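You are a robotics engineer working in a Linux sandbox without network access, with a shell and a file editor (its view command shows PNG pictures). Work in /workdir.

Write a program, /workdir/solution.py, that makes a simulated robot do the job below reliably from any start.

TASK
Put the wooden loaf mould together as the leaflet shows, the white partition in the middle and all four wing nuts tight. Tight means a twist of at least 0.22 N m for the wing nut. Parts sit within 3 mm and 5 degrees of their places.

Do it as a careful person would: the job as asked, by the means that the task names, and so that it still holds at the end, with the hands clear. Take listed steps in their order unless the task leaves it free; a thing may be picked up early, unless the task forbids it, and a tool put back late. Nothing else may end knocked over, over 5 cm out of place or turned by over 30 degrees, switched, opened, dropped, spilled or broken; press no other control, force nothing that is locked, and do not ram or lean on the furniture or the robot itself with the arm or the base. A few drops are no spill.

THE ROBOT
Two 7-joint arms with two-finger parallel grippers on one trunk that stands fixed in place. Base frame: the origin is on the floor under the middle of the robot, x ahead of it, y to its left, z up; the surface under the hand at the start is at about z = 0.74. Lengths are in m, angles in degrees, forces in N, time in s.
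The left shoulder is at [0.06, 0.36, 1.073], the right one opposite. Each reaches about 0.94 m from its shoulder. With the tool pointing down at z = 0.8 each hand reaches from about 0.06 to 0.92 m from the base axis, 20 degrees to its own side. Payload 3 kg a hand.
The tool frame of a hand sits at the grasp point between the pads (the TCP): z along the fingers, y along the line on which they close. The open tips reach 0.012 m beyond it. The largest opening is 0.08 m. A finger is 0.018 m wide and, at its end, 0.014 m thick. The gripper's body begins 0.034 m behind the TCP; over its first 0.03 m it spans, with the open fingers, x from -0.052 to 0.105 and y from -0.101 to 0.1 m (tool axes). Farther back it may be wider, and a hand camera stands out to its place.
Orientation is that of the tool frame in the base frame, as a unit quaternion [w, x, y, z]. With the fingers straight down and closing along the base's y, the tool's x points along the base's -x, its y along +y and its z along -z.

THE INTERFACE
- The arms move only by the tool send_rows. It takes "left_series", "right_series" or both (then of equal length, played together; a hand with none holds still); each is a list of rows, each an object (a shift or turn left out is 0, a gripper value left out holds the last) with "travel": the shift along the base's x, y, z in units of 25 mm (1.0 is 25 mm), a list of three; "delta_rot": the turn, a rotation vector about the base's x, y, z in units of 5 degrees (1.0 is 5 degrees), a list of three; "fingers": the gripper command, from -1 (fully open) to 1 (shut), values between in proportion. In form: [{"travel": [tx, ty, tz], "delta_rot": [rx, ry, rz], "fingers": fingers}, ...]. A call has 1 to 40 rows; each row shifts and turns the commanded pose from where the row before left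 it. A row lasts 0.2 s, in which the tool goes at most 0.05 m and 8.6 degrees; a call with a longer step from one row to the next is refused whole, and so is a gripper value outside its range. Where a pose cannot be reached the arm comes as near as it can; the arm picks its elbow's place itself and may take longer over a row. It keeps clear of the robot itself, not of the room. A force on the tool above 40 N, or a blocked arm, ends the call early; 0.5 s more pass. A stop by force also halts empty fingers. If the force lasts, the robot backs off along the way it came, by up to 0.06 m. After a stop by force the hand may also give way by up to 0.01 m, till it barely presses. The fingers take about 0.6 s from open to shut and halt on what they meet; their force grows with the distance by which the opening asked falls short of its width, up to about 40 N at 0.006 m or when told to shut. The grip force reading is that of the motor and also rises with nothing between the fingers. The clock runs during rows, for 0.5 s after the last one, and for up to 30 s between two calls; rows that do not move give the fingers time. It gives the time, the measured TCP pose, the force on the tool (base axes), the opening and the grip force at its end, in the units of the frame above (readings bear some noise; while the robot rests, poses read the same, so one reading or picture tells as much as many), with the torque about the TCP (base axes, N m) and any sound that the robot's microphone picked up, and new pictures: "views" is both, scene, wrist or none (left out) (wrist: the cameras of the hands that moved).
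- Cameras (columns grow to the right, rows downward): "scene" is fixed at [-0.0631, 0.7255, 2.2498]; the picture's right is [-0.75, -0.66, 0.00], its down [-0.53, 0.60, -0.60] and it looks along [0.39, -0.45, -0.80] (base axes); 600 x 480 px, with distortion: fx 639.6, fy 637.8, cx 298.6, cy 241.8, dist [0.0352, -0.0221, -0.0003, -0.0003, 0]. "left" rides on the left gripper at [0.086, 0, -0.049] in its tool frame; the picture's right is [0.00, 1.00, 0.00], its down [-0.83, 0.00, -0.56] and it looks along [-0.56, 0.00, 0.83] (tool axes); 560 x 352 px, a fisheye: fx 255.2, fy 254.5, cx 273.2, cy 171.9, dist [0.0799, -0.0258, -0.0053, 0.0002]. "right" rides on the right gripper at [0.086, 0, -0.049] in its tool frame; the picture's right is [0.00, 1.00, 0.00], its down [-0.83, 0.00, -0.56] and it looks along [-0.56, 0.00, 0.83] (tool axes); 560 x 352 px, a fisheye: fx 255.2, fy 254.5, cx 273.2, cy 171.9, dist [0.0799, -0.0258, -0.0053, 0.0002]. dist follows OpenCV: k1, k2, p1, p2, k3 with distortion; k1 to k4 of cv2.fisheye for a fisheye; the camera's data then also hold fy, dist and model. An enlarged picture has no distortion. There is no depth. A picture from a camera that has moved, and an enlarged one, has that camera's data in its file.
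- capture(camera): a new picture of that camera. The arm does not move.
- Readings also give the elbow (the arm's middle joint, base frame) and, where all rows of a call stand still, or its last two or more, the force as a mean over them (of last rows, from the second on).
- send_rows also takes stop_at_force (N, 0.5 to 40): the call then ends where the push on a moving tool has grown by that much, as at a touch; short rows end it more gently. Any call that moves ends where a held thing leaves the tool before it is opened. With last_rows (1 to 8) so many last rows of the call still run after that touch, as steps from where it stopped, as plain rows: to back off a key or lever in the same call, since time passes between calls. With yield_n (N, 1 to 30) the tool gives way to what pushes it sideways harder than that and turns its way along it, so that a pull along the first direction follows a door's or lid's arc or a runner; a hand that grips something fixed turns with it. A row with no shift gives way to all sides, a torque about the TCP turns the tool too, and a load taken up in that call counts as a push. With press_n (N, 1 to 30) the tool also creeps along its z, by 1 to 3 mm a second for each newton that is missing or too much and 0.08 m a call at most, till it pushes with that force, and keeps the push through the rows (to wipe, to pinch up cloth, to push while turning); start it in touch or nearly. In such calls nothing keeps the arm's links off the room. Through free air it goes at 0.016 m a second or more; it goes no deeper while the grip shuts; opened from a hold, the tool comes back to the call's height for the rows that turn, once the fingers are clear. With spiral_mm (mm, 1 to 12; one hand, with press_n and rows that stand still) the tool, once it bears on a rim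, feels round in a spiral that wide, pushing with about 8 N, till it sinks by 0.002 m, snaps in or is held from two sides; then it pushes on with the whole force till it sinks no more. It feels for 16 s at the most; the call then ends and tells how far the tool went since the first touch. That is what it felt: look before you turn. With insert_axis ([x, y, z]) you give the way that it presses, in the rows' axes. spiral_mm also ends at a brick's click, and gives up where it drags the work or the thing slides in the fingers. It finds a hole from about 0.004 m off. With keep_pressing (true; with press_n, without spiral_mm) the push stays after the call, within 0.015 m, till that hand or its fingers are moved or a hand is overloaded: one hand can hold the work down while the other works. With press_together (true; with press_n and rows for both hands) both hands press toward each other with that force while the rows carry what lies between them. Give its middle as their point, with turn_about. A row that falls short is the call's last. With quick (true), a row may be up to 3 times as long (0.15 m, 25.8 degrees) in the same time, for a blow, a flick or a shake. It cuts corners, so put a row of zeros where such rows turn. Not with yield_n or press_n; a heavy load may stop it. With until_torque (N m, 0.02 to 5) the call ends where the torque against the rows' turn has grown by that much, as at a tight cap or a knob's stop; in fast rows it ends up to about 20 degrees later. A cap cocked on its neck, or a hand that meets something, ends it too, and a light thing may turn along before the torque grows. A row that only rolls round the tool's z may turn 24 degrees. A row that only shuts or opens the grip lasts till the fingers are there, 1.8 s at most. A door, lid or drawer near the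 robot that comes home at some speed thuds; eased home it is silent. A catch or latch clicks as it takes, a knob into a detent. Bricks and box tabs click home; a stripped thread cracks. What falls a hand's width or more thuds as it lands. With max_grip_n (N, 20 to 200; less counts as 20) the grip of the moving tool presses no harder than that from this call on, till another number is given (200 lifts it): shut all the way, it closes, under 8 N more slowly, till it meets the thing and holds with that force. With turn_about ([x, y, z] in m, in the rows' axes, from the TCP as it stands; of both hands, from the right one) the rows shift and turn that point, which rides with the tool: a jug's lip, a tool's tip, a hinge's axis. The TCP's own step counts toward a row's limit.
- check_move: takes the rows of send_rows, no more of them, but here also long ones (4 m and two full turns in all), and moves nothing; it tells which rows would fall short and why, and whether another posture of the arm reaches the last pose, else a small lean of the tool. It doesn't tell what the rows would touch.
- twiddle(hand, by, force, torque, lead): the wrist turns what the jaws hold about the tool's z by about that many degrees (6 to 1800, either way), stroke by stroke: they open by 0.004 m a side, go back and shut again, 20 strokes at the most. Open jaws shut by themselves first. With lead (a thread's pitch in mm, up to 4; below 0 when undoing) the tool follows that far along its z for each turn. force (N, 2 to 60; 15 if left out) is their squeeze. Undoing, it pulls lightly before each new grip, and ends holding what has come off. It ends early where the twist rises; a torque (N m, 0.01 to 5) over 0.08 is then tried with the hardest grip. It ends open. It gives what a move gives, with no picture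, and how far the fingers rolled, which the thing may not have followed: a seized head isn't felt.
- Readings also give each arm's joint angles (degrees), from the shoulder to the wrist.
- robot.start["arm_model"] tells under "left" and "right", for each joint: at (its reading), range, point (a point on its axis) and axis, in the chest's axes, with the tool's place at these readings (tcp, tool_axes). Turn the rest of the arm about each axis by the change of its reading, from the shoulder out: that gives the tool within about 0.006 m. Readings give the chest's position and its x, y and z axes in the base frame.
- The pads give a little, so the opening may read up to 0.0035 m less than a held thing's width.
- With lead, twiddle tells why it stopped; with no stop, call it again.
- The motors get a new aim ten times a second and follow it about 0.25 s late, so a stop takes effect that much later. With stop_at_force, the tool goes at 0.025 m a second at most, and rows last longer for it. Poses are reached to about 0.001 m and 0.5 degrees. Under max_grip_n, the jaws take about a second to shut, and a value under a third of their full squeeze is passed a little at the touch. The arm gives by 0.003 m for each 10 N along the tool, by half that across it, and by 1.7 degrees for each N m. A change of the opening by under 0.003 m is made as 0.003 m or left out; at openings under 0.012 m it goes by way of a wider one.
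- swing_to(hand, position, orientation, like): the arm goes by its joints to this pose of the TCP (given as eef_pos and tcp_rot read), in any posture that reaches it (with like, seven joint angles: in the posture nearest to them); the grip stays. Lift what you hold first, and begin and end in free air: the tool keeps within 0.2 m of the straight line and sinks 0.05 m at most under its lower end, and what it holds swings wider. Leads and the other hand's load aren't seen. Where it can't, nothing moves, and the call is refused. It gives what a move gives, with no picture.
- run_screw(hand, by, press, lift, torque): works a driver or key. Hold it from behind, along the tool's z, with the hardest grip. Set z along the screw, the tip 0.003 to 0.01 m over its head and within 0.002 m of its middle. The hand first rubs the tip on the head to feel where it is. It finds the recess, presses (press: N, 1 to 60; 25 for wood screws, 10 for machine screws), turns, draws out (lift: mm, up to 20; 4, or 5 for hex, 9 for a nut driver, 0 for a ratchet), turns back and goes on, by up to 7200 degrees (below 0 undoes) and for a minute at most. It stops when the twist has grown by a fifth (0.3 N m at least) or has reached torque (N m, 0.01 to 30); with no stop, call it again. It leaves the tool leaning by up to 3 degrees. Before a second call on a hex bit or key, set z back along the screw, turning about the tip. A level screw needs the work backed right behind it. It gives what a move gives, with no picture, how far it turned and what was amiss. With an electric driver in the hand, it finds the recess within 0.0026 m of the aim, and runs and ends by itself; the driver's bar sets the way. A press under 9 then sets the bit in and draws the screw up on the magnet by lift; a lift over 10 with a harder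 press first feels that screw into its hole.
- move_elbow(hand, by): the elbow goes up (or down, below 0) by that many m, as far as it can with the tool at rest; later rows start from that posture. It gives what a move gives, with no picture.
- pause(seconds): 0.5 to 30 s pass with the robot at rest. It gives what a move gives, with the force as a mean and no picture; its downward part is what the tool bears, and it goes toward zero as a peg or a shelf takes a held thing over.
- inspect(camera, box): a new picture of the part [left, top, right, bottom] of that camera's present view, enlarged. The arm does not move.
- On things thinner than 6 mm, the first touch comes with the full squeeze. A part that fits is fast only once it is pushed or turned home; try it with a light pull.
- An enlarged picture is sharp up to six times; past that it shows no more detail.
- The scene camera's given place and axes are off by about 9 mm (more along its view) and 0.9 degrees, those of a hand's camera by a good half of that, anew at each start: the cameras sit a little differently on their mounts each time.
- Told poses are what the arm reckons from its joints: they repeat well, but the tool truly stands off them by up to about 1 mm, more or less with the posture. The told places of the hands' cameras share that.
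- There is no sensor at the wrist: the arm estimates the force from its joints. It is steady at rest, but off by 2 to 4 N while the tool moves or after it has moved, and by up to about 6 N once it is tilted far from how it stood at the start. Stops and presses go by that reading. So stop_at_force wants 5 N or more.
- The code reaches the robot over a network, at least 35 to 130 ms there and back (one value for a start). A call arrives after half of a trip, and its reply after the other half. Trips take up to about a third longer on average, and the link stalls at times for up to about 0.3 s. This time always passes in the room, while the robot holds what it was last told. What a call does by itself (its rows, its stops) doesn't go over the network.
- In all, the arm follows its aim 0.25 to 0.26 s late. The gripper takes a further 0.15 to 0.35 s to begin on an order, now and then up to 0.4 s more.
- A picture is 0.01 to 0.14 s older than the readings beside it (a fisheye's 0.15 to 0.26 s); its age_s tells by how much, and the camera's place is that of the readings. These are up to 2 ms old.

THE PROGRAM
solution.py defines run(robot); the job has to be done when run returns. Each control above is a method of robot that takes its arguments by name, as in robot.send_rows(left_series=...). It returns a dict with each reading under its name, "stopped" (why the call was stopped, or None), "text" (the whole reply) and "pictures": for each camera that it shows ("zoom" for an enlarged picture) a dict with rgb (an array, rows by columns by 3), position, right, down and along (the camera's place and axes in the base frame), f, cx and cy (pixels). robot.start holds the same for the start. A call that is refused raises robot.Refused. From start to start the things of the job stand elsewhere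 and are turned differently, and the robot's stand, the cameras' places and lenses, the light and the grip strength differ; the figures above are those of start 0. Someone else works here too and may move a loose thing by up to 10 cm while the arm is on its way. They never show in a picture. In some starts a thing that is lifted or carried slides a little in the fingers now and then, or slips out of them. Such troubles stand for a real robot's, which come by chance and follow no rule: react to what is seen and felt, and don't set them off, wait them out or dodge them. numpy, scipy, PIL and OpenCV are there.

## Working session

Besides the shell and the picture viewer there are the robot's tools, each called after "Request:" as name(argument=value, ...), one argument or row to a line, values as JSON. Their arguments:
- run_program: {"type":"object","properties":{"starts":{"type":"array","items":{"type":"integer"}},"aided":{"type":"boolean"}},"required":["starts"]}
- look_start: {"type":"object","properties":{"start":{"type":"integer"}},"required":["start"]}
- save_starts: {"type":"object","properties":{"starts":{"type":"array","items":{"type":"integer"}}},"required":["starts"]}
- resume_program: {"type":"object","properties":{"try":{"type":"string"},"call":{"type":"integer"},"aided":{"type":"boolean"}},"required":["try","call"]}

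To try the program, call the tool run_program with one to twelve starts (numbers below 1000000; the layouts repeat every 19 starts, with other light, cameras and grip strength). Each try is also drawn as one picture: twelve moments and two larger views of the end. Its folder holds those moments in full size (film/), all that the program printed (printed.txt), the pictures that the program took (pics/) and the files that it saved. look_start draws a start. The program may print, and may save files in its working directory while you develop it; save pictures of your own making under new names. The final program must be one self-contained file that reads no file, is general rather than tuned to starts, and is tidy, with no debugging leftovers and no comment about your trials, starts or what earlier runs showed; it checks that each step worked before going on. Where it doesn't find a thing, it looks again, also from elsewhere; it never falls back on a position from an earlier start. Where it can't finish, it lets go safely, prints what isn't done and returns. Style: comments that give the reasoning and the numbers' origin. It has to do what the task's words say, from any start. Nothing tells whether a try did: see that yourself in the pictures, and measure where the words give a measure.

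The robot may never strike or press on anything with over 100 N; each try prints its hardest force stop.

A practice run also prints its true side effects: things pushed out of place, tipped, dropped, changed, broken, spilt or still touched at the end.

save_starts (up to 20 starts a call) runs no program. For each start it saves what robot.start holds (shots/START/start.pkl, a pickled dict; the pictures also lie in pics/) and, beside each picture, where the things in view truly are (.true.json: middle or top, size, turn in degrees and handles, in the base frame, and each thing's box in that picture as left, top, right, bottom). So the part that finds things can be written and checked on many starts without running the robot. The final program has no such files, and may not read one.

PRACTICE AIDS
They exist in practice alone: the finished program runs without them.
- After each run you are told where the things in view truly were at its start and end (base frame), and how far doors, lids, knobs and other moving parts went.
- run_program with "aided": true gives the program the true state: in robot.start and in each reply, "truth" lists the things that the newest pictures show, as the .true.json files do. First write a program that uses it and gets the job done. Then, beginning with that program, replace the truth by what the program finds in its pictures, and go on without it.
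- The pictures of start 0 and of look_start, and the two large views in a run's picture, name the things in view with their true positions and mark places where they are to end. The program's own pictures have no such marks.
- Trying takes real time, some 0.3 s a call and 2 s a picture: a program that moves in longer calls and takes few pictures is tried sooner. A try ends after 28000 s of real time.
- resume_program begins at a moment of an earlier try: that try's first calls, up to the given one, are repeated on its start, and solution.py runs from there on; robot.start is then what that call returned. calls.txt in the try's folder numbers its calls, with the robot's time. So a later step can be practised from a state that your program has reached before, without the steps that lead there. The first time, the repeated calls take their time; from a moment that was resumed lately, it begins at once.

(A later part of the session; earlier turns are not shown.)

```bash
cd /workdir; cat src/50_wood.py src/55_right.py
```

```text
GRIP_DEPTH = 0.013  # the TCP below a part's top: the pads bear fully, and the camera still sees the top
ALONG = {SIDE: (0, 0.02, -0.02, 0.04, -0.04, 0.06, -0.06),  # farther off its middle, a side swivels in a weak grip
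         WALL: (0, 0.015, -0.015, 0.03, -0.03)}
SEATS = {'side': [flat(0, s * STUD_Y, BASE_TOP - TABLE, 90 + 90 * s) for s in (-1, 1)],  # the grooves face inward
         'end wall': [flat(s * GROOVE_X, 0, BASE_TOP - TABLE, 90) for s in (-1, 1)],
         'partition': [flat(0, 0, BASE_TOP - TABLE, 90)],
         'nut': [Pose([x, y, SIDE_TOP - TABLE]) for x, y, _ in STUDS]}


def width(part, hold):
    """What lies between the fingers of a part held so."""
    return 2 * np.abs(hold.R[1]) @ part.shape.body.half[0]


def grip_on(part, hold, askew):
    """The hand's pose for a hold, turned by so many degrees about the part's length."""
    return (part.pose @ hold.inv()).turned(part.pose.R[:, 0], askew)


class Woodwork(Bench):
    """Putting the sides and the walls in."""
    drawn = np.zeros(3)  # how far the mould has been slid

    def free_seats(self, name):
        return [seat for seat in SEATS[name] if not any(part.seat is seat for part in self.things)]

    def grips(self, arm, part):
        """Ways to take a standing part from above: (cost, the part's pose in the tool frame, opening)."""
        room, found = self.room(arm, part), []
        for along in ALONG[part.shape]:
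            for yaw in (0, 180):
                hold = Pose([along, 0, HEIGHT - GRIP_DEPTH], hand_axes(yaw)).inv()
                grip = part.pose @ hold.inv()
                for spare in (0.008, 0.005, 0.003, 0.002):
                    opening = width(part, hold) + 2 * spare
                    hand = HAND + Boxes(*finger_corners(opening))
                    if min(hand.at(grip.back(way)).gap(room) for way in (0, 0.02, 0.05)) > 0.002:
                        found.append((30 * abs(along) + 50 * (0.008 - spare), hold, opening))
                        break
        return found

    def best_way(self, part, place):
        """The easiest way to bring a part to a place: (cost, arm, hold, opening, place); the arm is None for none."""
        found = [(99, None, None, None, place)]
        for arm in self.arms:
            for cost, hold, opening in self.grips(arm, part):
                for end in both_ways([place]) if part.shape is WALL else [place]:
                    hands = [(pose @ hold.inv()).moved(0.1 * Z) for pose in (part.pose, end)]
                    if max(arm.stretch(hand.p) for hand in hands) < FARTHEST + 0.01:
                        strains = [min(map(arm.chain.strain, arm.chain.postures(hand)), default=10) for hand in hands]
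                        found.append((cost + sum(s * s for s in strains), arm, hold, opening, end))
        return min(found, key=lambda way: way[0])

    def put_next(self, name):
        """Pair the loose parts of a kind with the free seats, and put in the easiest of them."""
        parts, seats = self.loose(name), self.free_seats(name)
        ways = {(part, seat): self.best_way(part, self.base.pose @ seat) for part in parts for seat in seats}
        order = min(permutations(seats), key=lambda order: sum(ways[pair][0] for pair in zip(parts, order)))
        part, seat = min(zip(parts, order), key=lambda pair: ways[pair][0])
        cost, arm, hold, opening, place = ways[part, seat]
        log(name, arm and arm.name, hold and hold.p, opening, cost)
        if arm:
            self.take(arm, part, hold, opening)
            self.put_side(arm, seat) if name == 'side' else self.put_wall(arm, seat, place)
            self.place_mould(self.base.pose)
            return
        # No arm reaches both the part and its seat, so one hands it to the other by way of the table.
        _, arm, hold, opening, _ = self.best_way(part, part.pose)
        if not arm:
            return self.stand_up(part)
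        self.take(arm, part, hold, opening)
        self.put_aside(arm, min(self.arms, key=lambda one: one.stretch(place.p)))

    def check_hold(self, arm, view):
        """Measure how the part sits in the fingers; they leave it free only in the plane of their pads.

        One picture tells its distance to 3 mm only. So it is taken to have slid the way of its weight, if at
        all, unless that doesn't fit the picture.
        """
        part, down = arm.load, unit(-arm.pose.R[2] * [1, 0, 1])
        across = np.cross(Y, down)

        def fitted(slid, aside, swivel, slack):
            guess = Pose(slid * down + aside * across, turn(Y, swivel)) @ arm.hold
            return fit(part.outline, arm.pose @ guess, [view], (0.004, 0.002, 0.001, 0.0005),
                       (slack, 0.0003, 0.003, 0.4, 3, 0.4), axes=arm.pose.R @ np.c_[across, Y, down])

        pose, support, count = fitted(0, 0, 0, 0.0002)
        for starts in (product(np.arange(-3, 7) * 0.004, [0], [0], [0.0002]),
                       product(np.arange(-2, 4) * 0.006, (-0.007, 0, 0.007), range(-27, 28, 9), [0.003])):
            if support < 0.55:
                best = max((fitted(*start) for start in starts), key=lambda f: f[1] * (f[2] > 20))
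                pose, support, count = best if best[1] > support + 0.1 else (pose, support, count)
        hold = arm.pose.inv() @ pose
        log('   hold', (hold @ arm.hold.inv()).p * 1000, rotvec(hold.R @ arm.hold.R.T).round(2), support, count, 'op', arm.opening)
        dump('whold%d' % self.state['t'], (pk(view), arm.fix, arm.hold.p, arm.hold.R, part.shape is SIDE, part.pose.p, part.pose.R))
        keep('hold', view, part.outline, pose)
        way, swing = hold.inv().gap(arm.hold.inv())
        if support > 0.4:  # a small change may as well be the picture's error
            arm.hold = hold if way > 0.003 or swing > 2 else arm.hold.toward(hold, 0.5)
        part.pose = arm.pose @ arm.hold

    def grasp(self, arm, part, hold, opening, q=None, askew=0):
        """Look at a part once more, and shut the fingers on it; if they come askew, they turn it to fit."""
        arm.travel(grip_on(part, hold, askew).back(0.09), q)
        arm.fingers(0.08)
        pose = self.refit(part.outline, part.pose, [arm.look()], screens(self.things, part))
        if not pose:
            raise Lost(f'the {part.name} has been moved')
        part.pose = pose
        grip = grip_on(part, hold, askew)
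        arm.fingers(opening)
        arm.line(grip.back(GRIP_DEPTH + 0.018), step=0.02, still=0)
        if arm.line(grip, step=0.005, stop_at_force=10) and arm.pose.gap(grip)[0] > 0.003:
            raise Lost(f'the fingers met something on the way to the {part.name}')
        arm.fingers(0, max_grip_n=200)
        st(arm, 'shut')
        if not -0.004 < arm.opening - width(part, hold) < 0.004 + 0.0004 * abs(askew):
            raise Lost(f'the {part.name} was missed')

    def take(self, arm, part, hold, *how):
        """Lift a part clear of the cleats."""
        part.lifts += 1
        if part.lifts > 5:  # standing it up takes two, handing it over one more
            raise Trouble(f'the {part.name} gets no nearer to its place')
        self.handled, self.came_from = part, part.pose(MIDDLE)
        self.grasp(arm, part, hold, *how)
        arm.load, arm.hold = part, hold
        arm.shift(0.035 * Z, step=0.01)
        self.check_hold(arm, arm.look())
        if arm.hold.inv().gap(hold.inv())[0] > 0.014:  # it hangs by the fingertips, so it goes back to be taken anew
            arm.shift(-0.035 * Z, step=0.004, stop_at_force=7)
            part.pose = arm.pose @ arm.hold
            self.let_go(arm, away=-0.07 * arm.aim.R[:, 2])
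            raise Lost(f'the {part.name} has slid in the fingers')

    def let_go(self, arm, opening=None, away=0.06 * Z):
        arm.load = None
        arm.fingers(opening or arm.opening + 0.012)
        arm.shift(away, step=0.015)

    def push_home(self, arm, goal, forces, jammed):
        """Push the held part down to the hand's goal; True once it is there. Above jammed, force is no use."""
        for force in forces:
            stopped = arm.line(goal.moved(-0.006 * Z), step=0.005, stop_at_force=force, still=0)
            short = arm.pose.p[2] - goal.p[2]
            st(arm, 'push %.1f' % (short * 1000), stopped and stopped[:20])
            if not 0.004 < short < jammed:
                break
        return short < 0.004

    def put_side(self, arm, seat):
        """Lower the held side over its two studs."""
        above = STUD_TOP - BASE_TOP + 0.006
        outward = self.base.pose.R @ unit(seat.p * Y)
        for _ in range(3):
            # The held side hides what is under it, so the base is looked at from beside it.
            over, room = (self.base.pose @ seat @ arm.hold.inv()).moved((above + 0.015) * Z), self.room(arm)
            stands = [over.moved(out * outward + back * over.R[:, 0]) for out in (0.075, -0.15) for back in (0.05, 0)]
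            arm.travel(next((pose for pose in stands if arm.stretch(pose.p) < FARTHEST and arm.chain.postures(pose)
                             and arm.body(pose).gap(room) > 0.015), over))
            view = arm.look()
            self.check_hold(arm, view)
            self.refit_mould([view], arm)
            goal = self.base.pose @ seat @ arm.hold.inv()
            arm.line(goal.moved((above + 0.01) * Z), goal.moved(above * Z))
            arm.load.seat = seat  # should it slip now, its seat is the first place to look for it
            if self.push_home(arm, goal, (8, 18), above - 0.012):
                # Out against its studs, the side leaves the walls the most room; the base gives a little.
                arm.shift(0.002 * outward, step=0.001)
                self.base.pose = self.base.pose.moved(0.001 * outward)
                return self.let_go(arm)
            arm.line(goal.moved((above + 0.015) * Z), step=0.01)
            arm.load.seat = None
        raise Trouble('a side does not go onto its studs')

    def put_wall(self, arm, seat, place):
        """Slide the held wall down its grooves."""
        for _ in range(3):
            # From beside its place, the held wall leaves both grooves' mouths in view.
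            aside = self.base.pose.R[:, 0] * (-0.026 if seat.p[0] > 0 else 0.026)
            arm.travel((place @ arm.hold.inv()).moved((HEIGHT + 0.024) * Z + aside))
            view = arm.look()
            self.check_hold(arm, view)
            self.refit_mould([view], arm)
            ends = []
            for side in self.named('side'):
                mouth, others = np.array([side.seat.inv()(seat.p)[0], 0.009, HEIGHT]), screens(self.things, side)
                pose = self.refit(SIDE, side.pose, [view], others) or side.pose
                close = arm.zoom(cube(pose(mouth), 0.022))
                pose, support, count = fit(SIDE, pose, [close], (0.001, 0.0005, 0.0003), (0.002, 0.002, 0.0002, 0.05, 0.05, 0.3), others)
                log('   groove', support, count)
                keep('groove', close, SIDE, pose)
                ends.append(pose(mouth))
            along = (ends[1] - ends[0]) * np.sign((ends[1] - ends[0]) @ place.R[:, 0])
            place = flat(*np.mean(ends, 0) - HEIGHT * Z, heading(along))
            arm.load.seat = seat
            if self.slot_in(arm, place):
                return self.let_go(arm)
            arm.shift((place.p[2] + HEIGHT + 0.02 - (arm.pose @ arm.hold).p[2]) * Z, step=0.01)
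            arm.load.seat = None
        raise Trouble('a wall does not go into its grooves')

    def slot_in(self, arm, place):
        """Bring a wall into its grooves; True once it is down.

        A groove is only 1 mm wider than the wall. So the wall goes in leaning, with one lower edge first,
        and that edge is pushed against the grooves' flanks: the loose mould gives way and lines up with it.
        """
        side = -np.sign(place.R[:, 1] @ arm.outward(place.p))  # it leans toward the shoulder

        def hand(out, up, lean):
            """With the lower edge so far beyond the flank and above the grooves' mouths (mm)."""
            heel = Pose([0, side * (5.5 + out) / 1000, HEIGHT + up / 1000], turn(X, -side * lean))
            return place @ heel @ Pose([0, -side * WALL_HALF[1], 0]) @ arm.hold.inv()

        arm.line(hand(-3, 14, 15), hand(-3, 5, 15))
        for step in ((-3, -1.8, 15), (1.5, -3, 15), (2.5, -5, 7), (3, -9, 0)):
            if arm.line(hand(*step), step=0.0015, spin=2.5, still=0, stop_at_force=16):
                st(arm, 'slot %s stopped' % (step,))
                return False
        self.place_mould(self.base.pose.moved(side * 0.002 * place.R[:, 1]))
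        return self.push_home(arm, hand(2, -1000 * HEIGHT, 0), (10, 20), HEIGHT)

    def best_shift(self):
        """The shift of the mould after which the hands can work best at all four studs; None if they can now."""
        mould = self.mould().body.at(self.base.pose)
        others, leaflet = bulk(thing for thing in self.things if not thing.seat), bulk(self.named('leaflet'))

        def want(shift):
            """How much reach is missing, or room for the hand, which sweeps 0.125 m round a stud."""
            return max(max(min(arm.stretch(top) for arm in self.arms) - FARTHEST + 0.012,
                           0.14 - rod(top + 0.04 * Z, top + 0.15 * Z, 0.001).gap(leaflet, 0.14))
                       for top in self.base.pose(STUDS) + shift)

        need = min(mould.gap(others) - 0.001, 0.008)
        shifts = [far * turn(Z, a) @ X for far in (0.015, 0.03, 0.043) for a in range(0, 360, 10)]
        shifts = [shift for shift in shifts if np.linalg.norm(self.drawn + shift) < 0.044  # no thing is to go 5 cm
                  and all(mould.at(Pose(t * shift)).gap(others) > need for t in (0.5, 1))]
        best = min(shifts + [0 * X], key=lambda shift: want(shift) + 0.1 * np.linalg.norm(shift))
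        log('want', want(0 * X), want(best), best)
        return best if want(0 * X) - want(best) > 0.004 else None

    def draw_near(self):
        """Slide the mould by one of its sides to where the hands can work at all four studs."""
        shift = self.best_shift()
        if shift is None:
            return
        ways = [(self.best_way(side, side.pose), side) for side in self.seated('side')]
        (_, arm, hold, opening, _), side = min(ways, key=lambda way: way[0][0])
        if arm:
            self.grasp(arm, side, hold, opening)
            start = arm.pose.p
            arm.shift(shift, step=0.004, stop_at_force=20)
            self.drawn = self.drawn + arm.pose.p - start
            self.place_mould(self.base.pose.moved((arm.pose.p - start) * [1, 1, 0]))
            self.let_go(arm)
            self.refit_mould([arm.look()], arm)


BULGES = 0.06, 1  # how far a carried part may swing out of the straight line: as wished, and if need be


def holds(part):
    """Ways to take a fallen part, the best first: by its faces at its top or, if it lies flat, across its height.

    Each is the part's pose in the tool frame, and how far askew the fingers come.
    """
    half, found = part.shape.body.half[0], []
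    for face in (0, np.sign(part.pose.R[2, 1])):
        frame, top = Pose(MIDDLE, turn(X, -90 * face)), half[1 if face else 2]
        for yaw, lean, along, short in product((0, 180), range(-48, 49, 12), ALONG[part.shape], (0, 3, 9)):
            # The pads' lowest corner goes 25 mm deep, or nearly through the part, or so many mm less.
            depth = min(0.025, 2 * top - 0.0007) - short / 1000
            corner = np.abs(hand_axes(0, lean)[2]) @ [0.009, 0, 0.0124]
            hold = (frame @ Pose([along, 0, top - depth + corner], hand_axes(yaw, lean))).inv()
            if depth > 0.006 and HAND.gap(part.shape.body.at(hold)) > 0.004:
                for askew in [0] if face or abs(part.pose.R[2, 0]) > 0.5 else (0, 11, -11, 22, -22):
                    leans = [angle(R[:, 2], -Z) for R in (grip_on(part, hold, askew).R, stance(part, hold).R @ hold.R.T)]
                    if max(leans) < 85:
                        cost = 4 * abs(face) + 0.1 * short + 150 * abs(along) * half[0] + 0.1 * abs(askew)
                        found.append((cost + sum((a / 45) ** 2 for a in leans), hold, askew))
    return [way for _, *way in sorted(found, key=lambda f: f[0])]


def stance(part, hold):
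    """How a part held so is set down at the origin: upright or, if a finger lies under its foot, on its end."""
    ways = [turn(Y, 90), turn(Y, -90)] if abs(hold.R[1, 2]) > 0.7 else [np.eye(3)]
    return resting(part.shape, min(ways, key=lambda R: (R @ hold.R.T)[2, 2]), 0)


def reaches(arm, pose, opening, room, start):
    """An easy posture in which the hand gets from the start to this pose and back along its fingers; or None."""
    fingers = Boxes(*finger_corners(opening))
    if (fingers.at(pose).gap(room) > -0.0002 and HAND.at(pose).gap(room) > 0.004
            and all((HAND + fingers).at(pose.back(way)).gap(room) > 0.001 for way in (0.006, 0.03, 0.06, 0.09))):
        q = arm.posture(pose, room, start)
        if q is not None and arm.chain.strain(q) < 2.8:
            return q
    return None


class Righting(Woodwork):
    """Standing a fallen side or wall up again.

    The jaws span its height but not its length. So one that lies flat is taken across its height and stood on
    its end; from there it is taken by its faces and stood on its foot.
    """
    def picks(self, arm, part, margin=0.0015):
        """The ways in which an arm can take a fallen part, the best first: (hold, opening, posture, askew)."""
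        room, floor = self.room(arm, part).widened(margin), Boxes([(-1, -1, -1), (1, 1, 0)])
        for hold, askew in holds(part):
            grip = grip_on(part, hold, askew)
            if HAND.at(stance(part, hold) @ hold.inv()).gap(floor) > 0.015:
                for spare in (0.014, 0.007):
                    opening = width(part, hold) + spare + 0.0005 * abs(askew)
                    q = reaches(arm, grip, opening, room, grip.back(0.09))
                    if q is not None:
                        yield hold, opening, q, askew
                        break

    def standing_place(self, arm, part, hold, taker, start, bulge):
        """A pose and posture to set a part down in the open, where the taker can take it; or None.

        Should the part slip, it is to fall a short way and onto the table. So the place lies well within the
        table, and the way there from the posture at the start swings out no farther than the bulge.
        """
        room, pose = self.room(arm, part), stance(part, hold)
        tall = bulk(thing for thing in self.things if thing is not part and thing.name != 'board')
        spots = sorted(self.free_spots(arm, taker, part), key=lambda spot: np.linalg.norm(spot - part.pose.p)
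                       - 3 * rod(spot, spot + 0.1 * Z, 0.001).gap(tall, 0.12) - 3 * min(self.inside(spot), 0.12))
        for spot in spots[:40]:
            found = []
            for yaw in range(0, 360, 30):
                there = Thing(part.name, part.shape, flat(*spot, yaw) @ pose)
                hand = there.pose @ hold.inv()
                if there.body.at(Pose(0.001 * Z)).gap(room.widened(0.01)) > 0:
                    q = reaches(arm, hand, width(part, hold) + 0.012, room.widened(0.005), hand.moved(0.05 * Z))
                    if q is not None and arm.chain.bulge(start, q) < bulge:
                        found.append((arm.chain.strain(q) + 0.3 * np.linalg.norm(q - start), there, q))
            for _, there, q in sorted(found, key=lambda f: f[0]):
                was, part.pose = part.pose, there.pose
                follows = self.grips(taker, part) if tilt(part.pose) < 10 else next(self.picks(taker, part), None)
                part.pose = was
                if follows:
                    return there.pose, q
        return None

    def put_aside(self, arm, taker):
        """Stand the held part on a free spot."""
        part = arm.load
        found = next(filter(None, (self.standing_place(arm, part, arm.hold, taker, arm.q, most) for most in BULGES)), None)
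        if not found:
            raise Trouble(f'there is no place to put the {part.name} down')
        place, q = found
        log('   aside', place(MIDDLE), 'lean %.0f' % angle((place @ arm.hold.inv()).R[:, 2], -Z), np.degrees(q).round())
        arm.travel((place @ arm.hold.inv()).moved(0.05 * Z), q)
        self.check_hold(arm, arm.look())
        hand = place @ arm.hold.inv()
        arm.line(hand.moved(0.015 * Z), step=0.012)
        arm.line(hand.moved(-0.006 * Z), step=0.003, stop_at_force=7)
        st(arm, 'stood %.1f' % ((arm.pose.p - hand.p)[2] * 1000))
        part.pose = place
        self.let_go(arm, away=-0.07 * arm.aim.R[:, 2])

    def slides(self, arm, part):
        """Level ways, as lists of shifts, that bring a fallen part to where it can be taken; the shortest first."""
        middle, lying = part.pose(MIDDLE), turn(Z, heading(part.pose.R[:, 0])) @ turn(X, 90)
        # It slides over what it lies on, and pushes nuts aside; anything else is in its way.
        sunk, raised = (part.body.at(Pose(by * Z)) for by in (-0.012, 0.003))
        room = sum((box for box in self.room(arm, part, *self.loose('nut'))
                    if box.gap(sunk) > min(box.gap(part.body), 0) - 0.003), Boxes())
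        need, spots = min(raised.gap(room), 0.001) - 0.001, np.reshape(self.free_spots(arm, arm, part), (-1, 3))
        ways, seen = [[(0, 0)]], {(0, 0)}
        for way in ways:  # it grows as a front, in steps of 12 mm
            shifts = 0.012 * np.c_[way, np.zeros(len(way))]
            for spot in spots[np.abs(middle + shifts[-1] - spots)[:, :2].max(1) < 0.0061]:
                if len(way) > 2:
                    was, part.pose = part.pose, resting(part.shape, lying, 0).moved(spot)
                    taken = any(next(self.picks(one, part, 0.006), None) for one in self.arms)
                    part.pose = was
                    if taken:
                        yield shifts
            for step in ((1, 0), (0, 1), (-1, 0), (0, -1), (1, 1), (1, -1), (-1, 1), (-1, -1)):
                cell = way[-1][0] + step[0], way[-1][1] + step[1]
                if cell not in seen and len(way) < 24:
                    seen.add(cell)
                    shift = 0.012 * np.r_[cell, 0]
                    if self.inside(middle + shift) > 0 and raised.at(Pose(shift)).gap(room) > need:
                        ways.append(way + [cell])

    def press_on(self, arm, part, shifts):
        """A hand pose and posture with the shut fingertips on a part's upper face, clear all the way; or None."""
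        room, hand = self.room(arm, part), HAND + Boxes(*finger_corners(0))
        face = part.pose(MIDDLE + np.sign(part.pose.R[2, 1]) * part.shape.body.half[0, 1] * Y)
        path = [0.05 * Z, *shifts[::2], shifts[-1], shifts[-1] + 0.05 * Z]
        for lean in (0, 15, -15, 30, -30, 45, -45):
            found = []
            for yaw in range(0, 360, 30):
                pose = Pose(face, hand_axes(yaw, lean)) @ Pose([0.009 * np.sign(lean), 0, -0.0124])
                if HAND.at(pose).gap(part.body) > 0.003 and all(hand.at(pose.moved(by)).gap(room) > 0.002 for by in path):
                    q = arm.posture(pose, room)
                    end = None if q is None else arm.chain.ik(q, pose.moved(shifts[-1]))
                    if end is not None:
                        found.append((max(arm.chain.strain(q), arm.chain.strain(end)), pose, q))
            if found and min(f[0] for f in found) < 2.8:
                return min(found, key=lambda f: f[0])[1:]
        return None

    def slide_out(self, part, arms):
        """Press the fingertips onto a part that no hand can take where it lies, and slide it into the open.

        Rubber holds on wood three times as well as wood on the table, so a light push is enough.
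        """
        for arm in arms:
            # A way that it has been pushed from the same place before is blocked.
            ways = (shifts for shifts in self.slides(arm, part) if not any(
                np.linalg.norm(part.pose(MIDDLE) - start) < 0.01 and angle(shifts[1], way) < 50 for start, way in self.pushes))
            for shifts in islice(ways, 8):
                found = self.press_on(arm, part, shifts)
                if found:
                    pose, q = found
                    log('SLIDE', part.name, arm.name, shifts[-1], len(shifts), 'lean %.0f' % angle(pose.R[:, 2], -Z), np.degrees(q).round())
                    arm.travel(pose.moved(0.07 * Z), q)
                    arm.fingers(0)
                    arm.line(pose.moved(0.02 * Z), step=0.02, still=0)
                    arm.line(pose.moved(-0.012 * Z), step=0.003, stop_at_force=7)
                    st(arm, 'on it %.1f' % ((arm.pose.p - pose.p)[2] * 1000))
                    if abs(arm.pose.p[2] - pose.p[2]) > 0.005:  # else something other than the part would be dragged
                        raise Lost(f'the {part.name} was not felt where it seemed to lie')
                    self.pushes += [(part.pose(MIDDLE), shifts[1])]
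                    arm.line(*map(arm.aim.moved, shifts - 0.0025 * Z), step=0.009)  # the arm gives: that presses with 8 N
                    st(arm, 'slid', self.state['stopped'])
                    arm.shift((pose.p[2] + 0.06 - arm.aim.p[2]) * Z, step=0.02)
                    part.pose = part.pose.moved(shifts[-1])
                    raise Lost(f'the {part.name} has been slid into the open')

    def open_up(self, part):
        """Take a wall or else a side out of the mould again, to get at a part that lies deep in it."""
        blocking = self.seated('end wall', 'partition') or self.seated('side')
        ways = [(self.best_way(other, other.pose), other) for other in blocking if other.body.gap(part.body, 0.2) < 0.15]
        (_, arm, hold, opening, _), other = min(ways, key=lambda way: way[0][0], default=([None] * 5, None))
        if not arm:
            raise Trouble(f'no hand can take the {part.name}')
        log('OPEN UP', other.name, arm.name)
        self.take(arm, other, hold, opening)
        arm.shift((STUD_TOP + 0.015 - other.pose.p[2]) * Z, step=0.01)
        other.seat = None
        self.put_aside(arm, arm)

    def stand_up(self, part):
        """Take a part in whatever way it can be taken, and stand it in the open: on its foot, or first on its end."""
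        arms = sorted(self.arms, key=lambda arm: abs(arm.stretch(part.pose(MIDDLE)) - 0.55))
        ways = ((arm, *way) for most in BULGES for arm in arms for way in islice(self.picks(arm, part), 6)
                if self.standing_place(arm, part, way[0], arm, way[2], most))
        arm, *way = next(ways, [None])
        if not arm:
            self.slide_out(part, arms)
            return self.open_up(part)
        log('STAND', part.name, arm.name, 'lean %.0f' % angle((part.pose @ way[0].inv()).R[:, 2], -Z), way[0].inv().p, way[1], np.degrees(way[2]).round(), way[3])
        self.take(arm, part, *way)
        self.put_aside(arm, arm)
```

```bash
cd /workdir; cat src/60_nuts.py src/70_screw.py
```

```text
TIPS = np.array([[0.0174, 0, 0.0148], [-0.0174, 0, 0.0148]])  # where the pads meet a nut's wings
SPAN = 0.0346       # the opening that reads with a nut held so
NUT_OPENING = 0.045  # 5 mm to spare on either side of the wings
NUT_POINTS = NUT.marks[:, 0]
RIGHTS_ITSELF = 30  # a nut let go at less tilt falls onto its seat; by its shape it tips over from about 38


class Nut(Thing):
    """A wing nut; wound is how far it has been screwed on, in degrees."""
    def __init__(self, middle, support=1.0):
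        super().__init__('nut', LUMP, Pose(middle - NUT_MIDDLE), support)
        self.wound, self.tight = 0.0, False


def tilts(hold):
    """A held nut's tilt for each lean that the hand can take just above the table."""
    return {lean: tilt(Pose(R=hand_axes(0, lean)) @ hold) for lean in range(-39, 64, 3)}


def has_room(pose, room, width=SPAN):
    """Whether the hand can be here, open or shut on a nut, and come here from above; it may touch the floor."""
    fingers = Boxes(*finger_corners(NUT_OPENING), *finger_corners(width))
    return (fingers.at(pose).gap(room) > -0.0002 and HAND.at(pose).gap(room) > 0.003
            and all((HAND + fingers).at(pose.moved(up * Z)).gap(room) > 0.0005 for up in (0.003, 0.015, 0.04, 0.08)))


def landings(hold, width):
    """Hand poses that set a held nut on the floor at the origin, each with a cost; the best first.

    Where the fingers reach lower than the nut, it is let go from up to 4 mm above the floor.
    """
    floor, found = Boxes([(-1, -1, -1), (1, 1, 0)]), []
    for lean, left in tilts(hold).items():
        points = hold(NUT_POINTS) @ hand_axes(0, lean).T
        for drop in range(5):
            pose = Pose(-np.r_[points.mean(0)[:2], points[:, 2].min() - drop / 1000], hand_axes(0, lean))
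            if has_room(pose, floor, width):
                miss = max(left - 12, 0) if left < RIGHTS_ITSELF else 25 + abs(left - 88)
                found.append((miss + 3 * drop + 0.02 * abs(lean), pose))
                break
    return sorted(found, key=lambda landing: landing[0])


def tip_grips(nut, room, leans):
    """Hand poses that take a nut by its wing tips, each with how far (mm) the lower tip lies within the pad."""
    tips, found = nut.pose(TIPS), []
    low, high = tips[np.argsort(tips[:, 2])]
    level, slope = unit((high - low) * [1, 1, 0]), 90 - angle(high - low, Z)
    for yaw, lean in product((heading(level) - 90, heading(level) + 90), leans):
        # The hand may follow the wings' slope in part; friction holds up to 16 degrees of what remains.
        for inset, share in product((8, 6, 4.5, 3.5, 2.7, 2, 1.5, 1.1), (0, 0.5, 1) if slope > 6 else (0,)):
            R = turn(np.cross(level, Z), share * slope) @ hand_axes(yaw, lean)
            # The lower tip goes to the pad's lowest corner, and the nut midway between the pads.
            spot = np.array([-np.sign(lean) * (9 - inset) / 1000, (low - tips.mean(0)) @ R[:, 1], (12.4 - inset) / 1000])
            if slope * (1 - share) < 16 and has_room(Pose(low - R @ spot, R), room):
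                found.append((Pose(low - R @ spot, R), inset))
                break
    return found


def rough_grips(nut, room):
    """Hand poses that get some hold of a nut however it lies, each with a cost and the width held."""
    points, middle, found = nut.pose(NUT_POINTS), nut.pose(0.007 * Z), []
    for yaw, lean in product(range(0, 360, 15), (0, -18, 18, -33, 33, 48)):
        for inset in (6, 4, 2, 0, -2):
            R = hand_axes(yaw, lean)
            pose = Pose(middle - R @ [-np.sign(lean) * 0.004, 0, (12.4 - inset) / 1000], R)
            local = pose.inv()(points)
            local = local[(np.abs(local[:, 0]) < 0.008) & (local[:, 2] < 0.0114)]
            if len(local) > 20:
                a, b = (local[s * local[:, 1] > (s * local[:, 1]).max() - 0.0005].mean(0) for s in (-1, 1))
                pose = pose.moved(R[:, 1] * (a[1] + b[1]) / 2)
                if 0.009 < b[1] - a[1] < 0.03 and angle(b - a, Y) < 30 and has_room(pose, room, b[1] - a[1]):
                    found.append((pose, angle(b - a, Y) - 2 * inset, b[1] - a[1]))
                    break
    return found


class Nutwork(Righting):
    """Finding the nuts and standing them on their seats."""
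    def __init__(self, robot):
        super().__init__(robot)
        self.looks, self.duds = NutLooks(), []

    def find_parts(self, views):
        """Also take the places that look most like the nuts still missing."""
        super().find_parts(views)
        tall = bulk(thing for thing in self.things if thing.name != 'board')
        cleats = [board.pose(middle) for board in self.named('board')
                  for middle, half in zip(board.shape.body.middle, board.shape.body.half) if 0.005 < half[0] < 0.01]
        found = []
        for place, score in EdgeMap(views, 0.752, *AREA, screens(self.things), 0.002).tangles(40):
            if (score > 0.06 and Boxes([place - 0.002, place + [0.002, 0.002, 0.2]]).gap(tall) > 0.004
                    and min(arm.stretch(place) for arm in self.arms) < 0.83):
                doubts = sum(np.linalg.norm(place - other) < 0.012 for other in cleats + self.duds)
                found.append((score / 2 ** doubts, place))
        found.sort(key=lambda spot: -spot[0])
        log('spots', [(p[:2].round(3).tolist(), round(float(s), 2)) for s, p in found[:7]])
        self.things += [Nut(place, score) for score, place in found[:4 - len(self.named('nut'))]]

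    def roll_room(self, arm, pose, q):
        """How far (degrees) the hand, fingers down, can roll back and on within its last joint's stops and clear of things."""
        room, chain, ends = self.room(arm), arm.chain, []
        for step in (-5, 5):
            roll = 0
            while (chain.low[6] < q[6] + chain.clockwise * np.radians(roll + step) < chain.high[6]
                   and HAND.at(pose.turned(-Z, roll + step)).gap(room) > 0.005):
                roll += step
            ends.append(roll)
        return ends

    def stand_over(self, arm, place, above, sweep, yaws=(0, 90, 180, 270), asides=()):
        """Bring the hand, fingers down, above a place where it can roll through the sweep; False if it can't.

        It stops short of that by the first of the asides that has room.
        """
        options = []
        for pose in (Pose(place, hand_axes(yaw)) for yaw in yaws):
            for q in arm.chain.postures(pose.moved(above * Z)):
                if np.ptp(self.roll_room(arm, pose, q)) >= sweep:
                    options.append((arm.chain.strain(q) + 0.1 * abs(q[6] - arm.q[6]), pose.moved(above * Z), q))
        if not options:
            return False
        _, pose, q = min(options, key=lambda option: option[0])
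        stands = [(stand, arm.chain.ik(q, stand)) for stand in map(pose.moved, asides) if arm.stretch(stand.p) < FARTHEST]
        arm.travel(*next(((stand, joints) for stand, joints in stands if joints is not None
                          and arm.body(stand, q=joints).gap(self.room(arm)) > 0.015), (pose, q)))
        return True

    def look_round(self, arm, place, guesses=()):
        """The pose of a nut near this place below the hand, from pictures of three sides; None if there is none."""
        back, on = self.roll_room(arm, arm.aim, arm.q)
        first, way = (max(back, -240), 1) if -back < on else (min(on, 240), -1)
        views = []
        arm.fingers(0.08)
        for roll in (first, *[way * min(on - back, 240) / 2] * 2):
            arm.send(arm.roll_rows(roll) + [row()])
            arm.rest()
            views.append(arm.zoom(cube(place, 0.028)))
        dump('study%d' % self.state['t'], [(pk(v), arm.fix) for v in views] + [place])
        pose, support = fit_nut([*self.looks.search(views, place), *guesses], views, (0.004, 0.004, 0.004, 15, 15, 15),
                                screens(self.seated(*WOOD)))
        log('   support', support, (pose(NUT_MIDDLE) - place) * 1000, 'tilt %.0f' % tilt(pose))
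        keep('study', views[0], NUT, pose)
        return pose if support > 0.35 else None

    def study(self, arm, nut):
        """Find how a loose nut lies."""
        place = nut.pose(NUT_MIDDLE)
        far = arm.stretch(place)
        for height, back in ((0.855, 0), (0.87, 0.025), (0.9, 0.05), (0.92, 0.08)):
            stand = place + (np.clip(far - back, NEAREST, FARTHEST) - far) * arm.outward(place)
            if self.stand_over(arm, np.r_[stand[:2], height], 0, 240):
                break
        else:
            raise Trouble('there is no room to look at a nut')
        pose = self.look_round(arm, place)
        if not pose:
            self.duds.append(place)
            raise Lost('a nut is not where it seemed to be')
        nut.shape, nut.pose, nut.support = NUT, self.settled(pose), 1.0
        log('study', arm.name, pose(NUT_MIDDLE), 'tilt %.0f roll %.0f settled %.1f' % (tilt(pose), 90 - angle(pose.R[:, 0], Z), (nut.pose.p - pose.p)[2] * 1000))

    def settled(self, pose):
        """A nut's pose, raised or lowered onto the table or a board: the pictures tell its height to 4 mm only."""
        points = pose(NUT_POINTS)
        floor = np.full(len(points), TABLE)
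        for board in self.named('board'):
            floor[(np.abs(board.pose.inv()(points)[:, :2]) < BOARD_HALF - 0.0025).all(1)] = BOARD
        drop = (points[:, 2] - floor).min()
        return pose.moved(-drop * Z) if abs(drop) < 0.005 else pose

    def come_down(self, arm, pose, q):
        """Lower the hand to a pose, or onto the floor just about there; False if it is held up before."""
        arm.travel(pose.moved(0.07 * Z), q)
        if not arm.load:
            arm.fingers(NUT_OPENING)
        arm.line(pose.moved(0.025 * Z), step=0.02, still=0)
        if not arm.line(pose.moved(0.008 * Z), step=0.005, stop_at_force=12):
            # The arm lands up to a millimetre off; what it reads here is made good on the last bit.
            arm.aim = arm.aim.toward(arm.pose, 0.4)
            arm.line(pose.moved(-0.001 * Z), step=0.002, stop_at_force=8)
        log('   down err', (arm.pose.p - pose.p) * 1000, arm.read('contact_force'), self.state['stopped'] and self.state['stopped'][:20])
        return arm.pose.p[2] < pose.p[2] + 0.003

    def pinch(self, arm, nut, grip, q, width=SPAN):
        """Lift a nut at this grip; False if the fingers didn't shut on the width expected."""
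        if self.come_down(arm, grip, q):
            arm.fingers(0, max_grip_n=200)
            st(arm, 'pinched')
        if abs(arm.opening - width) > (0.002 if width == SPAN else 0.4 * width):
            self.let_go(arm)
            return False
        hold = arm.pose.inv() @ nut.pose
        arm.load, arm.hold = nut, hold.moved(-Y * hold(TIPS)[:, 1].mean()) if width == SPAN else hold
        arm.shift(0.014 * Z, step=0.005, still=0)
        arm.shift(0.03 * Z, step=0.015)
        return True

    def check_nut_hold(self, arm, view):
        """Measure how a nut sits in the fingers: it may have swivelled about its tips, or slid. False if unclear."""
        near = product((0, -12, 12), [0], (0, -0.002, 0.002))
        far = product((0, -12, 12, -25, 25, -40, 40), np.arange(-2, 3) * 0.003, np.arange(-3, 4) * 0.002)
        pivot = TIPS.mean(0)
        for starts in (near, far):
            guesses = [arm.pose @ Pose(arm.hold(pivot) + [x, 0, z], turn(Y, swivel) @ arm.hold.R) @ Pose(-pivot)
                       for swivel, x, z in starts]
            pose, support = fit_nut(guesses, [view], (0.002, 0.001, 0.002, 6, 8, 6), axes=arm.pose.R)
            if support > 0.6:
                break
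        hold = arm.pose.inv() @ pose
        log('   nut hold', hold(TIPS).mean(0) * 1000, (hold(TIPS).mean(0) - arm.hold(TIPS).mean(0)) * 1000, rotvec(hold.R @ arm.hold.R.T).round(1), 'tilt %.0f' % tilt(pose), support, 'op', arm.opening, starts is far)
        dump('hold%d' % self.state['t'], (pk(view), arm.fix, arm.hold.p, arm.hold.R, self.base.pose.p, self.base.pose.R))
        keep('nuthold', view, NUT, pose)
        if support > 0.45:
            arm.hold = hold
        return support > 0.45

    def resting_place(self, arm, taker):
        """A hand pose and posture that set the held nut down for the taker.

        It is to stand upright if the hand can lean so far, or else lie on its side, with room for the
        leaning grip that rights it next.
        """
        room, stances = self.room(arm), landings(arm.hold, arm.opening)
        options = [(cost + 15 * np.linalg.norm(spot - arm.pose.p) + 40 * max(taker.stretch(spot) - 0.65, 0)
                    - 40 * min(self.inside(spot), 0.08), stance, spot)
                   for spot in self.free_spots(arm, taker) for cost, stance in stances[:5] + stances[5::4]]
        for _, stance, spot in sorted(options, key=lambda option: option[0]):
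            found = []
            for yaw in range(0, 360, 30):
                pose = flat(*spot, yaw) @ stance
                nut = pose @ arm.hold
                then = Pose(spot + 0.02 * Z, hand_axes(heading(-nut.R[:, 2]), -24) if tilt(nut) >= RIGHTS_ITSELF else hand_axes(yaw))
                if HAND.at(then).gap(room) > 0.008 and has_room(pose, room.widened(0.003), arm.opening):
                    q, next_q = arm.posture(pose, room), taker.posture(then, room)
                    if q is not None and next_q is not None and max(arm.chain.strain(q), taker.chain.strain(next_q)) < 2.6:
                        way = 0.15 * abs(q[6] - arm.q[6]) + 10 * arm.chain.bulge(arm.q, q)
                        found.append((arm.chain.strain(q) + taker.chain.strain(next_q) + way, pose, q))
            if found:
                return min(found, key=lambda f: f[0])[1:]
        raise Trouble('there is no place to set a nut down')

    def set_down(self, arm, taker):
        nut, (pose, q) = arm.load, self.resting_place(arm, taker)
        log('   set down', pose.p, 'tilt %.0f lean %.0f' % (tilt(pose @ arm.hold), angle(pose.R[:, 2], -Z)), np.degrees(q).round())
        self.come_down(arm, pose, q)
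        nut.pose = arm.pose @ arm.hold
        self.let_go(arm, 0.052)

    def turning_grip(self, arm, nut):
        """The grip, with its posture and width, after which a nut can be set down the nearest to upright."""
        room = self.room(arm, nut).widened(0.0015)

        def tips():
            for pose, inset in tip_grips(nut, room, (0, -4, 4, -12, -20, -26, -31, -35, 15, 30, 40, 46, 51)):
                left = min(tilts(pose.inv() @ nut.pose).values()) + 3  # the farthest leans aren't to be had everywhere
                yield pose, (max(left - 15, 0) if left < RIGHTS_ITSELF else 30 + left / 5) + 25 / inset, SPAN

        for grips in (tips, lambda: rough_grips(nut, room)):
            for pose, cost, width in sorted(grips(), key=lambda grip: grip[1]):
                q = arm.posture(pose, room)
                if q is not None and arm.chain.strain(q) < 2.8:
                    log('   pick lean %.0f cost %.0f' % (angle(pose.R[:, 2], -Z) * np.sign(pose.R[2, 0]), cost), grips is tips, np.degrees(q).round())
< truncated lines 267-271 >
...t up and set it down again, as near upright as may be and in the taker's reach."""
        if self.pinch(arm, nut, *self.turning_grip(arm, nut)):
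            if abs(arm.opening - SPAN) < 0.002:
                arm.rest()
                self.check_nut_hold(arm, arm.zoom(cube((arm.pose @ arm.hold)(NUT_MIDDLE), 0.022)))
            self.set_down(arm, taker)


TIGHT = 0.3      # N m that the twist has to read; 0.22 is asked, and the mean of the readings is good to 0.05
FREE_RUN = 1500  # degrees that a nut surely runs free: it starts 5.5 mm above its seat, and the pitch is 1 mm
FORK_HEIGHT = SIDE_TOP + 0.017  # the TCP's, with the fingertips 4.5 mm above the side


class Job(Nutwork):
    """Screwing the nuts on, and the job as a whole."""
    def touch(self, arm):
        """Lower the held nut till it bears, and leave it pressing with about 3 N; gives the hand's height.

        The force reading may jump in free air, so a touch counts only once it repeats.
        """
        height = 0
        for _ in range(4):
            stopped = arm.shift(-0.015 * Z, step=0.0015, stop_at_force=8, still=0)
            st(arm, 'touch', stopped and stopped[:20])
            was, height = height, arm.pose.p[2]
            if abs(was - height) < 0.001:
                break
        arm.shift(-0.001 * Z)
        st(arm, 'pressed')
        return arm.pose.p[2]

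    def find_stud(self, view, guess, others):
        """The place of a stud's top at the guess's height, or None."""
        fits = [fit(STUD, Pose(guess + [x, y, 0]), [view], (0.0015, 0.0008, 0.0004),
                    (0.002, 0.002, 0.0001, 0.01, 0.01, 0.01), others)
                for x, y in product(np.arange(-5, 6) * 0.0011, repeat=2)]
        pose, support, count = max(fits, key=lambda f: f[1] * min(f[2], 20))
        log('   stud', (pose.p - guess) * 1000, support, count, sorted([round(f[1], 2) for f in fits if np.linalg.norm(f[0].p - pose.p) > 0.001])[-2:])
        keep('stud', view, STUD, pose)
        return pose.p if support > 0.3 else None

    def onto_stud(self, arm, seat):
        """Set the held nut onto its stud; False if it has to be gripped anew.

        It is first stood on the side, behind the stud. That levels it, tells the hand's height with the nut
        on the wood, and shows nut and stud on one plane, where a single picture gives the way between them.
        """
        for _ in range(3):
            endward = unit(seat.p * X)
            beside = seat.moved(-0.026 * endward)
            yaws = heading(self.base.pose.R @ -endward) + np.array([0, 25, -25, 45, -45])
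            # No hand reaches a nut that has fallen into the mould, so the mould is looked at from beside it.
            place = (self.base.pose @ beside).p
            asides = [self.base.pose.R @ (np.sign(seat.p) * [x, y, 0]) for x, y in ((0, 0.09), (0.09, 0.07), (0.12, 0))]
            asides.sort(key=lambda aside: np.linalg.norm(place + aside - arm.aim.p))
            if not self.stand_over(arm, place + arm.hold.p[2] * Z, 0.035, 215, yaws, asides):
                raise Trouble('the hand has no room to turn at a stud')
            self.refit_mould([arm.look()], arm)
            low = Pose((self.base.pose @ beside).p - arm.aim.R @ arm.hold.p + 0.008 * Z, arm.aim.R)
            arm.line(low.moved(0.01 * Z), low, step=0.015)
            on_wood = self.touch(arm)
            arm.rest()
            view = arm.zoom(cube((self.base.pose @ seat.toward(beside, 0.6)).p + 0.008 * Z, 0.024))
            clear = self.check_nut_hold(arm, view)
            nut, hand = arm.pose @ arm.hold, arm.pose
            top = self.find_stud(view, np.r_[(self.base.pose @ seat).p[:2], nut.p[2] + STUD_TOP - SIDE_TOP], [(NUT, nut)])
            arm.shift(0.015 * Z, step=0.008, still=0)
            # Off the hand's axis or aslant, the nut would bind as the hand rolls.
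            if not clear or tilt(nut) > 5 or np.linalg.norm(arm.hold.p[:2]) > 0.0025:
                break
            if top is not None:
                over = hand.moved((top - nut.p) * [1, 1, 0] + 0.013 * Z)
                arm.line(over, step=0.012)
                arm.aim = arm.aim.toward(arm.pose, 0.4)
                arm.line(over)
                log('   over err', (arm.pose.p - over.p) * 1000)
                # The stud stands 9 mm above the wood, and its end goes 3.5 mm into a nut that is centred.
                arm.load.seat = seat  # should it slip now, the stud is the first place to look for it
                height = self.touch(arm) - on_wood
                log('   height %.1f' % (height * 1000))
                if 0.002 < height < 0.0073:
                    return True
                arm.shift(0.012 * Z, step=0.006, still=0)
                arm.load.seat = None
        arm.shift(0.03 * Z)
        return False

    def screw_on(self, arm, nut, seat):
        """Take an upright nut by its tips, set it onto a stud and give it its first half turn, if the wrist has room."""
        room = self.room(arm, nut).widened(0.0015)
        nut.pose = self.settled(flat(*nut.pose(TIPS).mean(0)[:2], nut.pose.p[2], heading(nut.pose.R[:, 0])))
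        grips = [(pose, arm.posture(pose, room)) for pose, inset in tip_grips(nut, room, [0]) if inset > 4]
        grips = [(pose, q) for pose, q in grips if q is not None]
        if not grips:
            return self.turn_over(arm, nut, arm)
        if not self.pinch(arm, nut, *min(grips, key=lambda g: arm.chain.strain(g[1]) + 0.1 * abs(g[1][6] - arm.q[6]))):
            return
        if not self.onto_stud(arm, seat):
            return self.set_down(arm, arm)
        held = arm.pose @ arm.hold
        self.place_mould(self.base.pose.moved((held.p - (self.base.pose @ seat).p) * [1, 1, 0]))
        arm.load, nut.wound = None, min(self.roll_room(arm, arm.aim, arm.q)[1], 180)
        arm.send(arm.roll_rows(nut.wound, 12) + [row()], until_torque=0.5)
        st(arm, 'rolled on %d' % nut.wound, self.state['stopped'])
        self.let_go(arm, NUT_OPENING, 0.025 * Z)

    def twist(self, arm):
        """The torque against the hand's clockwise turn: a mean, since a reading under load is 0.08 N m off."""
        readings = []
        for _ in range(2):
            arm.rest()
            readings.append(arm.read('ft_torque')[2])
        log('      twist', np.array(readings), 'q7 %.0f' % np.degrees(arm.q[6]), arm.read('contact_force'), arm.opening)
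        return np.mean(readings)

    def pull_tight(self, arm, most):
        """Turn on in small steps, by at most so many degrees, and open; True if the nut has taken the twist."""
        loaded = 0
        for step in range(int(min(most, 60) / 5)):
            arm.send(arm.roll_rows(5))
            loaded = self.twist(arm)
            if loaded > TIGHT + 0.13 or (step > 4 and loaded < 0.1):  # the reading's zero is up to 0.1 N m off
                break
        arm.fingers(NUT_OPENING)
        return loaded - self.twist(arm) > TIGHT

    def straddle(self, arm, nut):
        """See that a nut sits on its stud, and bring the fingers down round it; gives the heading of its wings."""
        yaws = heading(-arm.aim.R[:, 0]) + np.arange(0, 360, 90)
        if not self.stand_over(arm, np.r_[nut.pose.p[:2], FORK_HEIGHT], 0.035, 215, yaws):
            raise Trouble('the hand has no room to turn at a stud')
        place = nut.pose.p + max(0.0055 - nut.wound / 360000, 0) * Z
        pose = self.look_round(arm, place + NUT_MIDDLE, [flat(*place, yaw) for yaw in range(0, 180, 20)])
        if not pose or tilt(pose) > 15:
            nut.seat = None
            raise Lost('a nut is not on its stud')
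        self.place_mould(self.base.pose.moved((pose(0.008 * Z) - nut.pose.p) * [1, 1, 0]))
        arm.fingers(NUT_OPENING + 0.005)
        over = Pose([*nut.pose.p[:2], arm.aim.p[2]], arm.aim.R)
        if arm.line(over, over.moved((FORK_HEIGHT - over.p[2]) * Z), step=0.005, stop_at_force=10):
            raise Lost('the fingers met something on the way to a stud')
        return heading(pose.R[:, 0])

    def wind(self, arm, nut, wings):
        """Wind a nut down and tight, by half turns; this ends early if the fingers don't get its boss.

        The fingers shut on the boss, with the wings standing out between them. So the pads' edges drive the
        wings, where a grip on their tips would slip at 0.1 N m.
        """
        for _ in range(18):  # it takes about thirteen
            back, on = self.roll_room(arm, arm.aim, arm.q)
            last = on - np.clip(on - back - 200, 0, 25)  # some room is kept for the last pull
            start = last - 200 + (heading(arm.aim.R[:, 0]) - wings - last + 200) % 180
            arm.send(arm.roll_rows(start) + [row((FORK_HEIGHT - arm.aim.p[2]) * Z), row(opening=0)])
            st(arm, 'grip %d..%d' % (start, last))
            if not 0.0095 < arm.opening < 0.0155:  # the boss tapers from 15 to 12 mm, and the pads give a little
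                return
            wings = heading(arm.aim.R[:, 0])
            rows = arm.roll_rows(last - start, 18 if nut.wound + last - start < FREE_RUN else 6)
            stopped = arm.send([row(-0.0005 * Z)] + rows, until_torque=0.3)  # down by half a turn's pitch
            st(arm, 'stroke %d' % nut.wound, stopped and stopped[:60])
            if stopped:
                nut.tight = self.pull_tight(arm, self.roll_room(arm, arm.aim, arm.q)[1])
            else:
                arm.fingers(NUT_OPENING)
            nut.wound += (wings - heading(arm.aim.R[:, 0]) + 60) % 360 - 60
            if nut.tight:
                return
            wings = heading(arm.aim.R[:, 0]) + (10 if stopped else 0)  # under load the wings lag

    def tighten(self, arm, nut):
        for _ in range(3):
            self.wind(arm, nut, self.straddle(arm, nut))
            self.let_go(arm, NUT_OPENING, 0.035 * Z)
            if nut.tight:
                log('TIGHT', nut.wound / 360, self.state['t'])
                keep('done', arm.zoom(cube(nut.pose(NUT_MIDDLE), 0.025)), NUT, Pose())
                return
        raise Trouble('a nut does not draw tight')

    def handiest(self, point):
        """The arm that works most easily at a point."""
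        return min(self.arms, key=lambda arm: effort(arm, point))

    def put_nut(self):
        """Pair the loose nuts with the free studs and the arms, and put on the easiest of them."""
        nuts, seats = self.loose('nut'), self.free_seats('nut')
        if not nuts:
            raise Lost('a nut was not found')

        def way(nut, seat):
            place, stud = nut.pose.p, (self.base.pose @ seat).p
            handed = effort(self.handiest(place), place) + 1
            return min(((effort(arm, stud) + min(effort(arm, place), handed) + np.linalg.norm(place - stud), arm)
                        for arm in self.arms), key=lambda option: option[0])

        order = min(permutations(seats), key=lambda order: sum(way(*pair)[0] for pair in zip(nuts, order)))
        nut, seat = min(zip(nuts, order), key=lambda pair: (pair[0].support < 0.14, way(*pair)[0]))  # doubtful ones last
        taker = way(nut, seat)[1]
        log('NUT', nut.pose.p, seat.p, taker.name, self.state['t'])
        for _ in range(8):
            arm = taker if effort(taker, nut.pose.p) < 1 else self.handiest(nut.pose.p)
            self.study(arm, nut)
            if arm is taker and tilt(nut.pose) < 10:
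                self.screw_on(arm, nut, seat)
            else:
                self.turn_over(arm, nut, taker)
            if nut.seat:
                return self.tighten(taker, nut)
        raise Trouble('a nut does not go onto its stud')

    def free_hands(self):
        """After a step has failed: put down what a hand holds, and lift the hand clear."""
        for arm in self.arms:
            if arm.load:
                arm.load.seat = None
                arm.shift(max(0.86 - (arm.pose @ arm.hold).p[2], 0) * Z, step=0.015)
                try:
                    self.set_down(arm, arm) if arm.load.name == 'nut' else self.put_aside(arm, arm)
                except (Trouble, self.robot.Refused):
                    if arm.load:  # with no way to a free spot, it is stood on whatever lies beneath it
                        arm.shift((TABLE - arm.aim.p[2]) * Z, step=0.005, stop_at_force=8)
                        arm.load.pose = arm.pose @ arm.hold
            if arm.load or arm.pose.p[2] < 0.9:
                arm.load = None
                room, ways = self.room(arm), [0.06 * Z, -0.06 * arm.aim.R[:, 2]]
                self.let_go(arm, away=max(ways, key=lambda way: arm.body(arm.aim.moved(way)).gap(room)))

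    def missing(self):
        """What is still to do, and how many of each."""
        left = {'wooden parts not in place': 6 - len(self.seated(*WOOD)),
                'nuts not tight': 4 - sum(nut.tight for nut in self.seated('nut'))}
        return {what: count for what, count in left.items() if count}

    def carry_on(self):
        """Look the table over, and do the wooden parts in the leaflet's order or, if they are all in place, the nuts."""
        self.survey()
        if self.loose(*WOOD):
            for part in sorted(self.loose(*WOOD), key=lambda part: -part.pose(MIDDLE)[2]):  # one may lie on another
                while part.fallen:
                    self.stand_up(part)
            if len(self.named(*WOOD)) < 6:
                raise Lost('a wooden part was not seen')
            for name in ('side', 'end wall', 'partition'):
                while self.loose(name):
                    self.put_next(name)
                    if name == 'side':
                        self.draw_near()
            checkpoint(self, 'walls')
            return
        checkpoint(self, 'nuts%d' % self.surveys)
        for nut in self.seated('nut'):
            if not nut.tight:
                self.tighten(self.handiest(nut.pose.p), nut)
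        while self.free_seats('nut'):
            self.put_nut()


def effort(arm, point):
    """How hard it is for an arm to work at a point, fingers down; above 1 is out of its easy reach."""
    far = arm.stretch(point)
    return abs(far - 0.55) + 100 * max(far - FARTHEST + 0.01, NEAREST - 0.02 - far, 0)


def run(robot):
    job, stalls, least = Job(robot), 0, 99
    while job.missing() and stalls < 8:  # a fallen part may take several rounds that put nothing in place
        try:
            job.free_hands()
            job.carry_on()
        except (Trouble, robot.Refused) as trouble:
            log(why())
            log(guard(job))
            print(f'{trouble}; looking again')
        left = sum(job.missing().values())
        stalls, least = 0 if left < least else stalls + 1, min(left, least)
    try:
        job.free_hands()
        for arm in job.arms:
            job.park(arm)
    except (Trouble, robot.Refused) as trouble:
        print(trouble)
    left = ', '.join(f'{count} {what}' for what, count in job.missing().items())
    print('not done: ' + left if left else 'the mould is put together')
```

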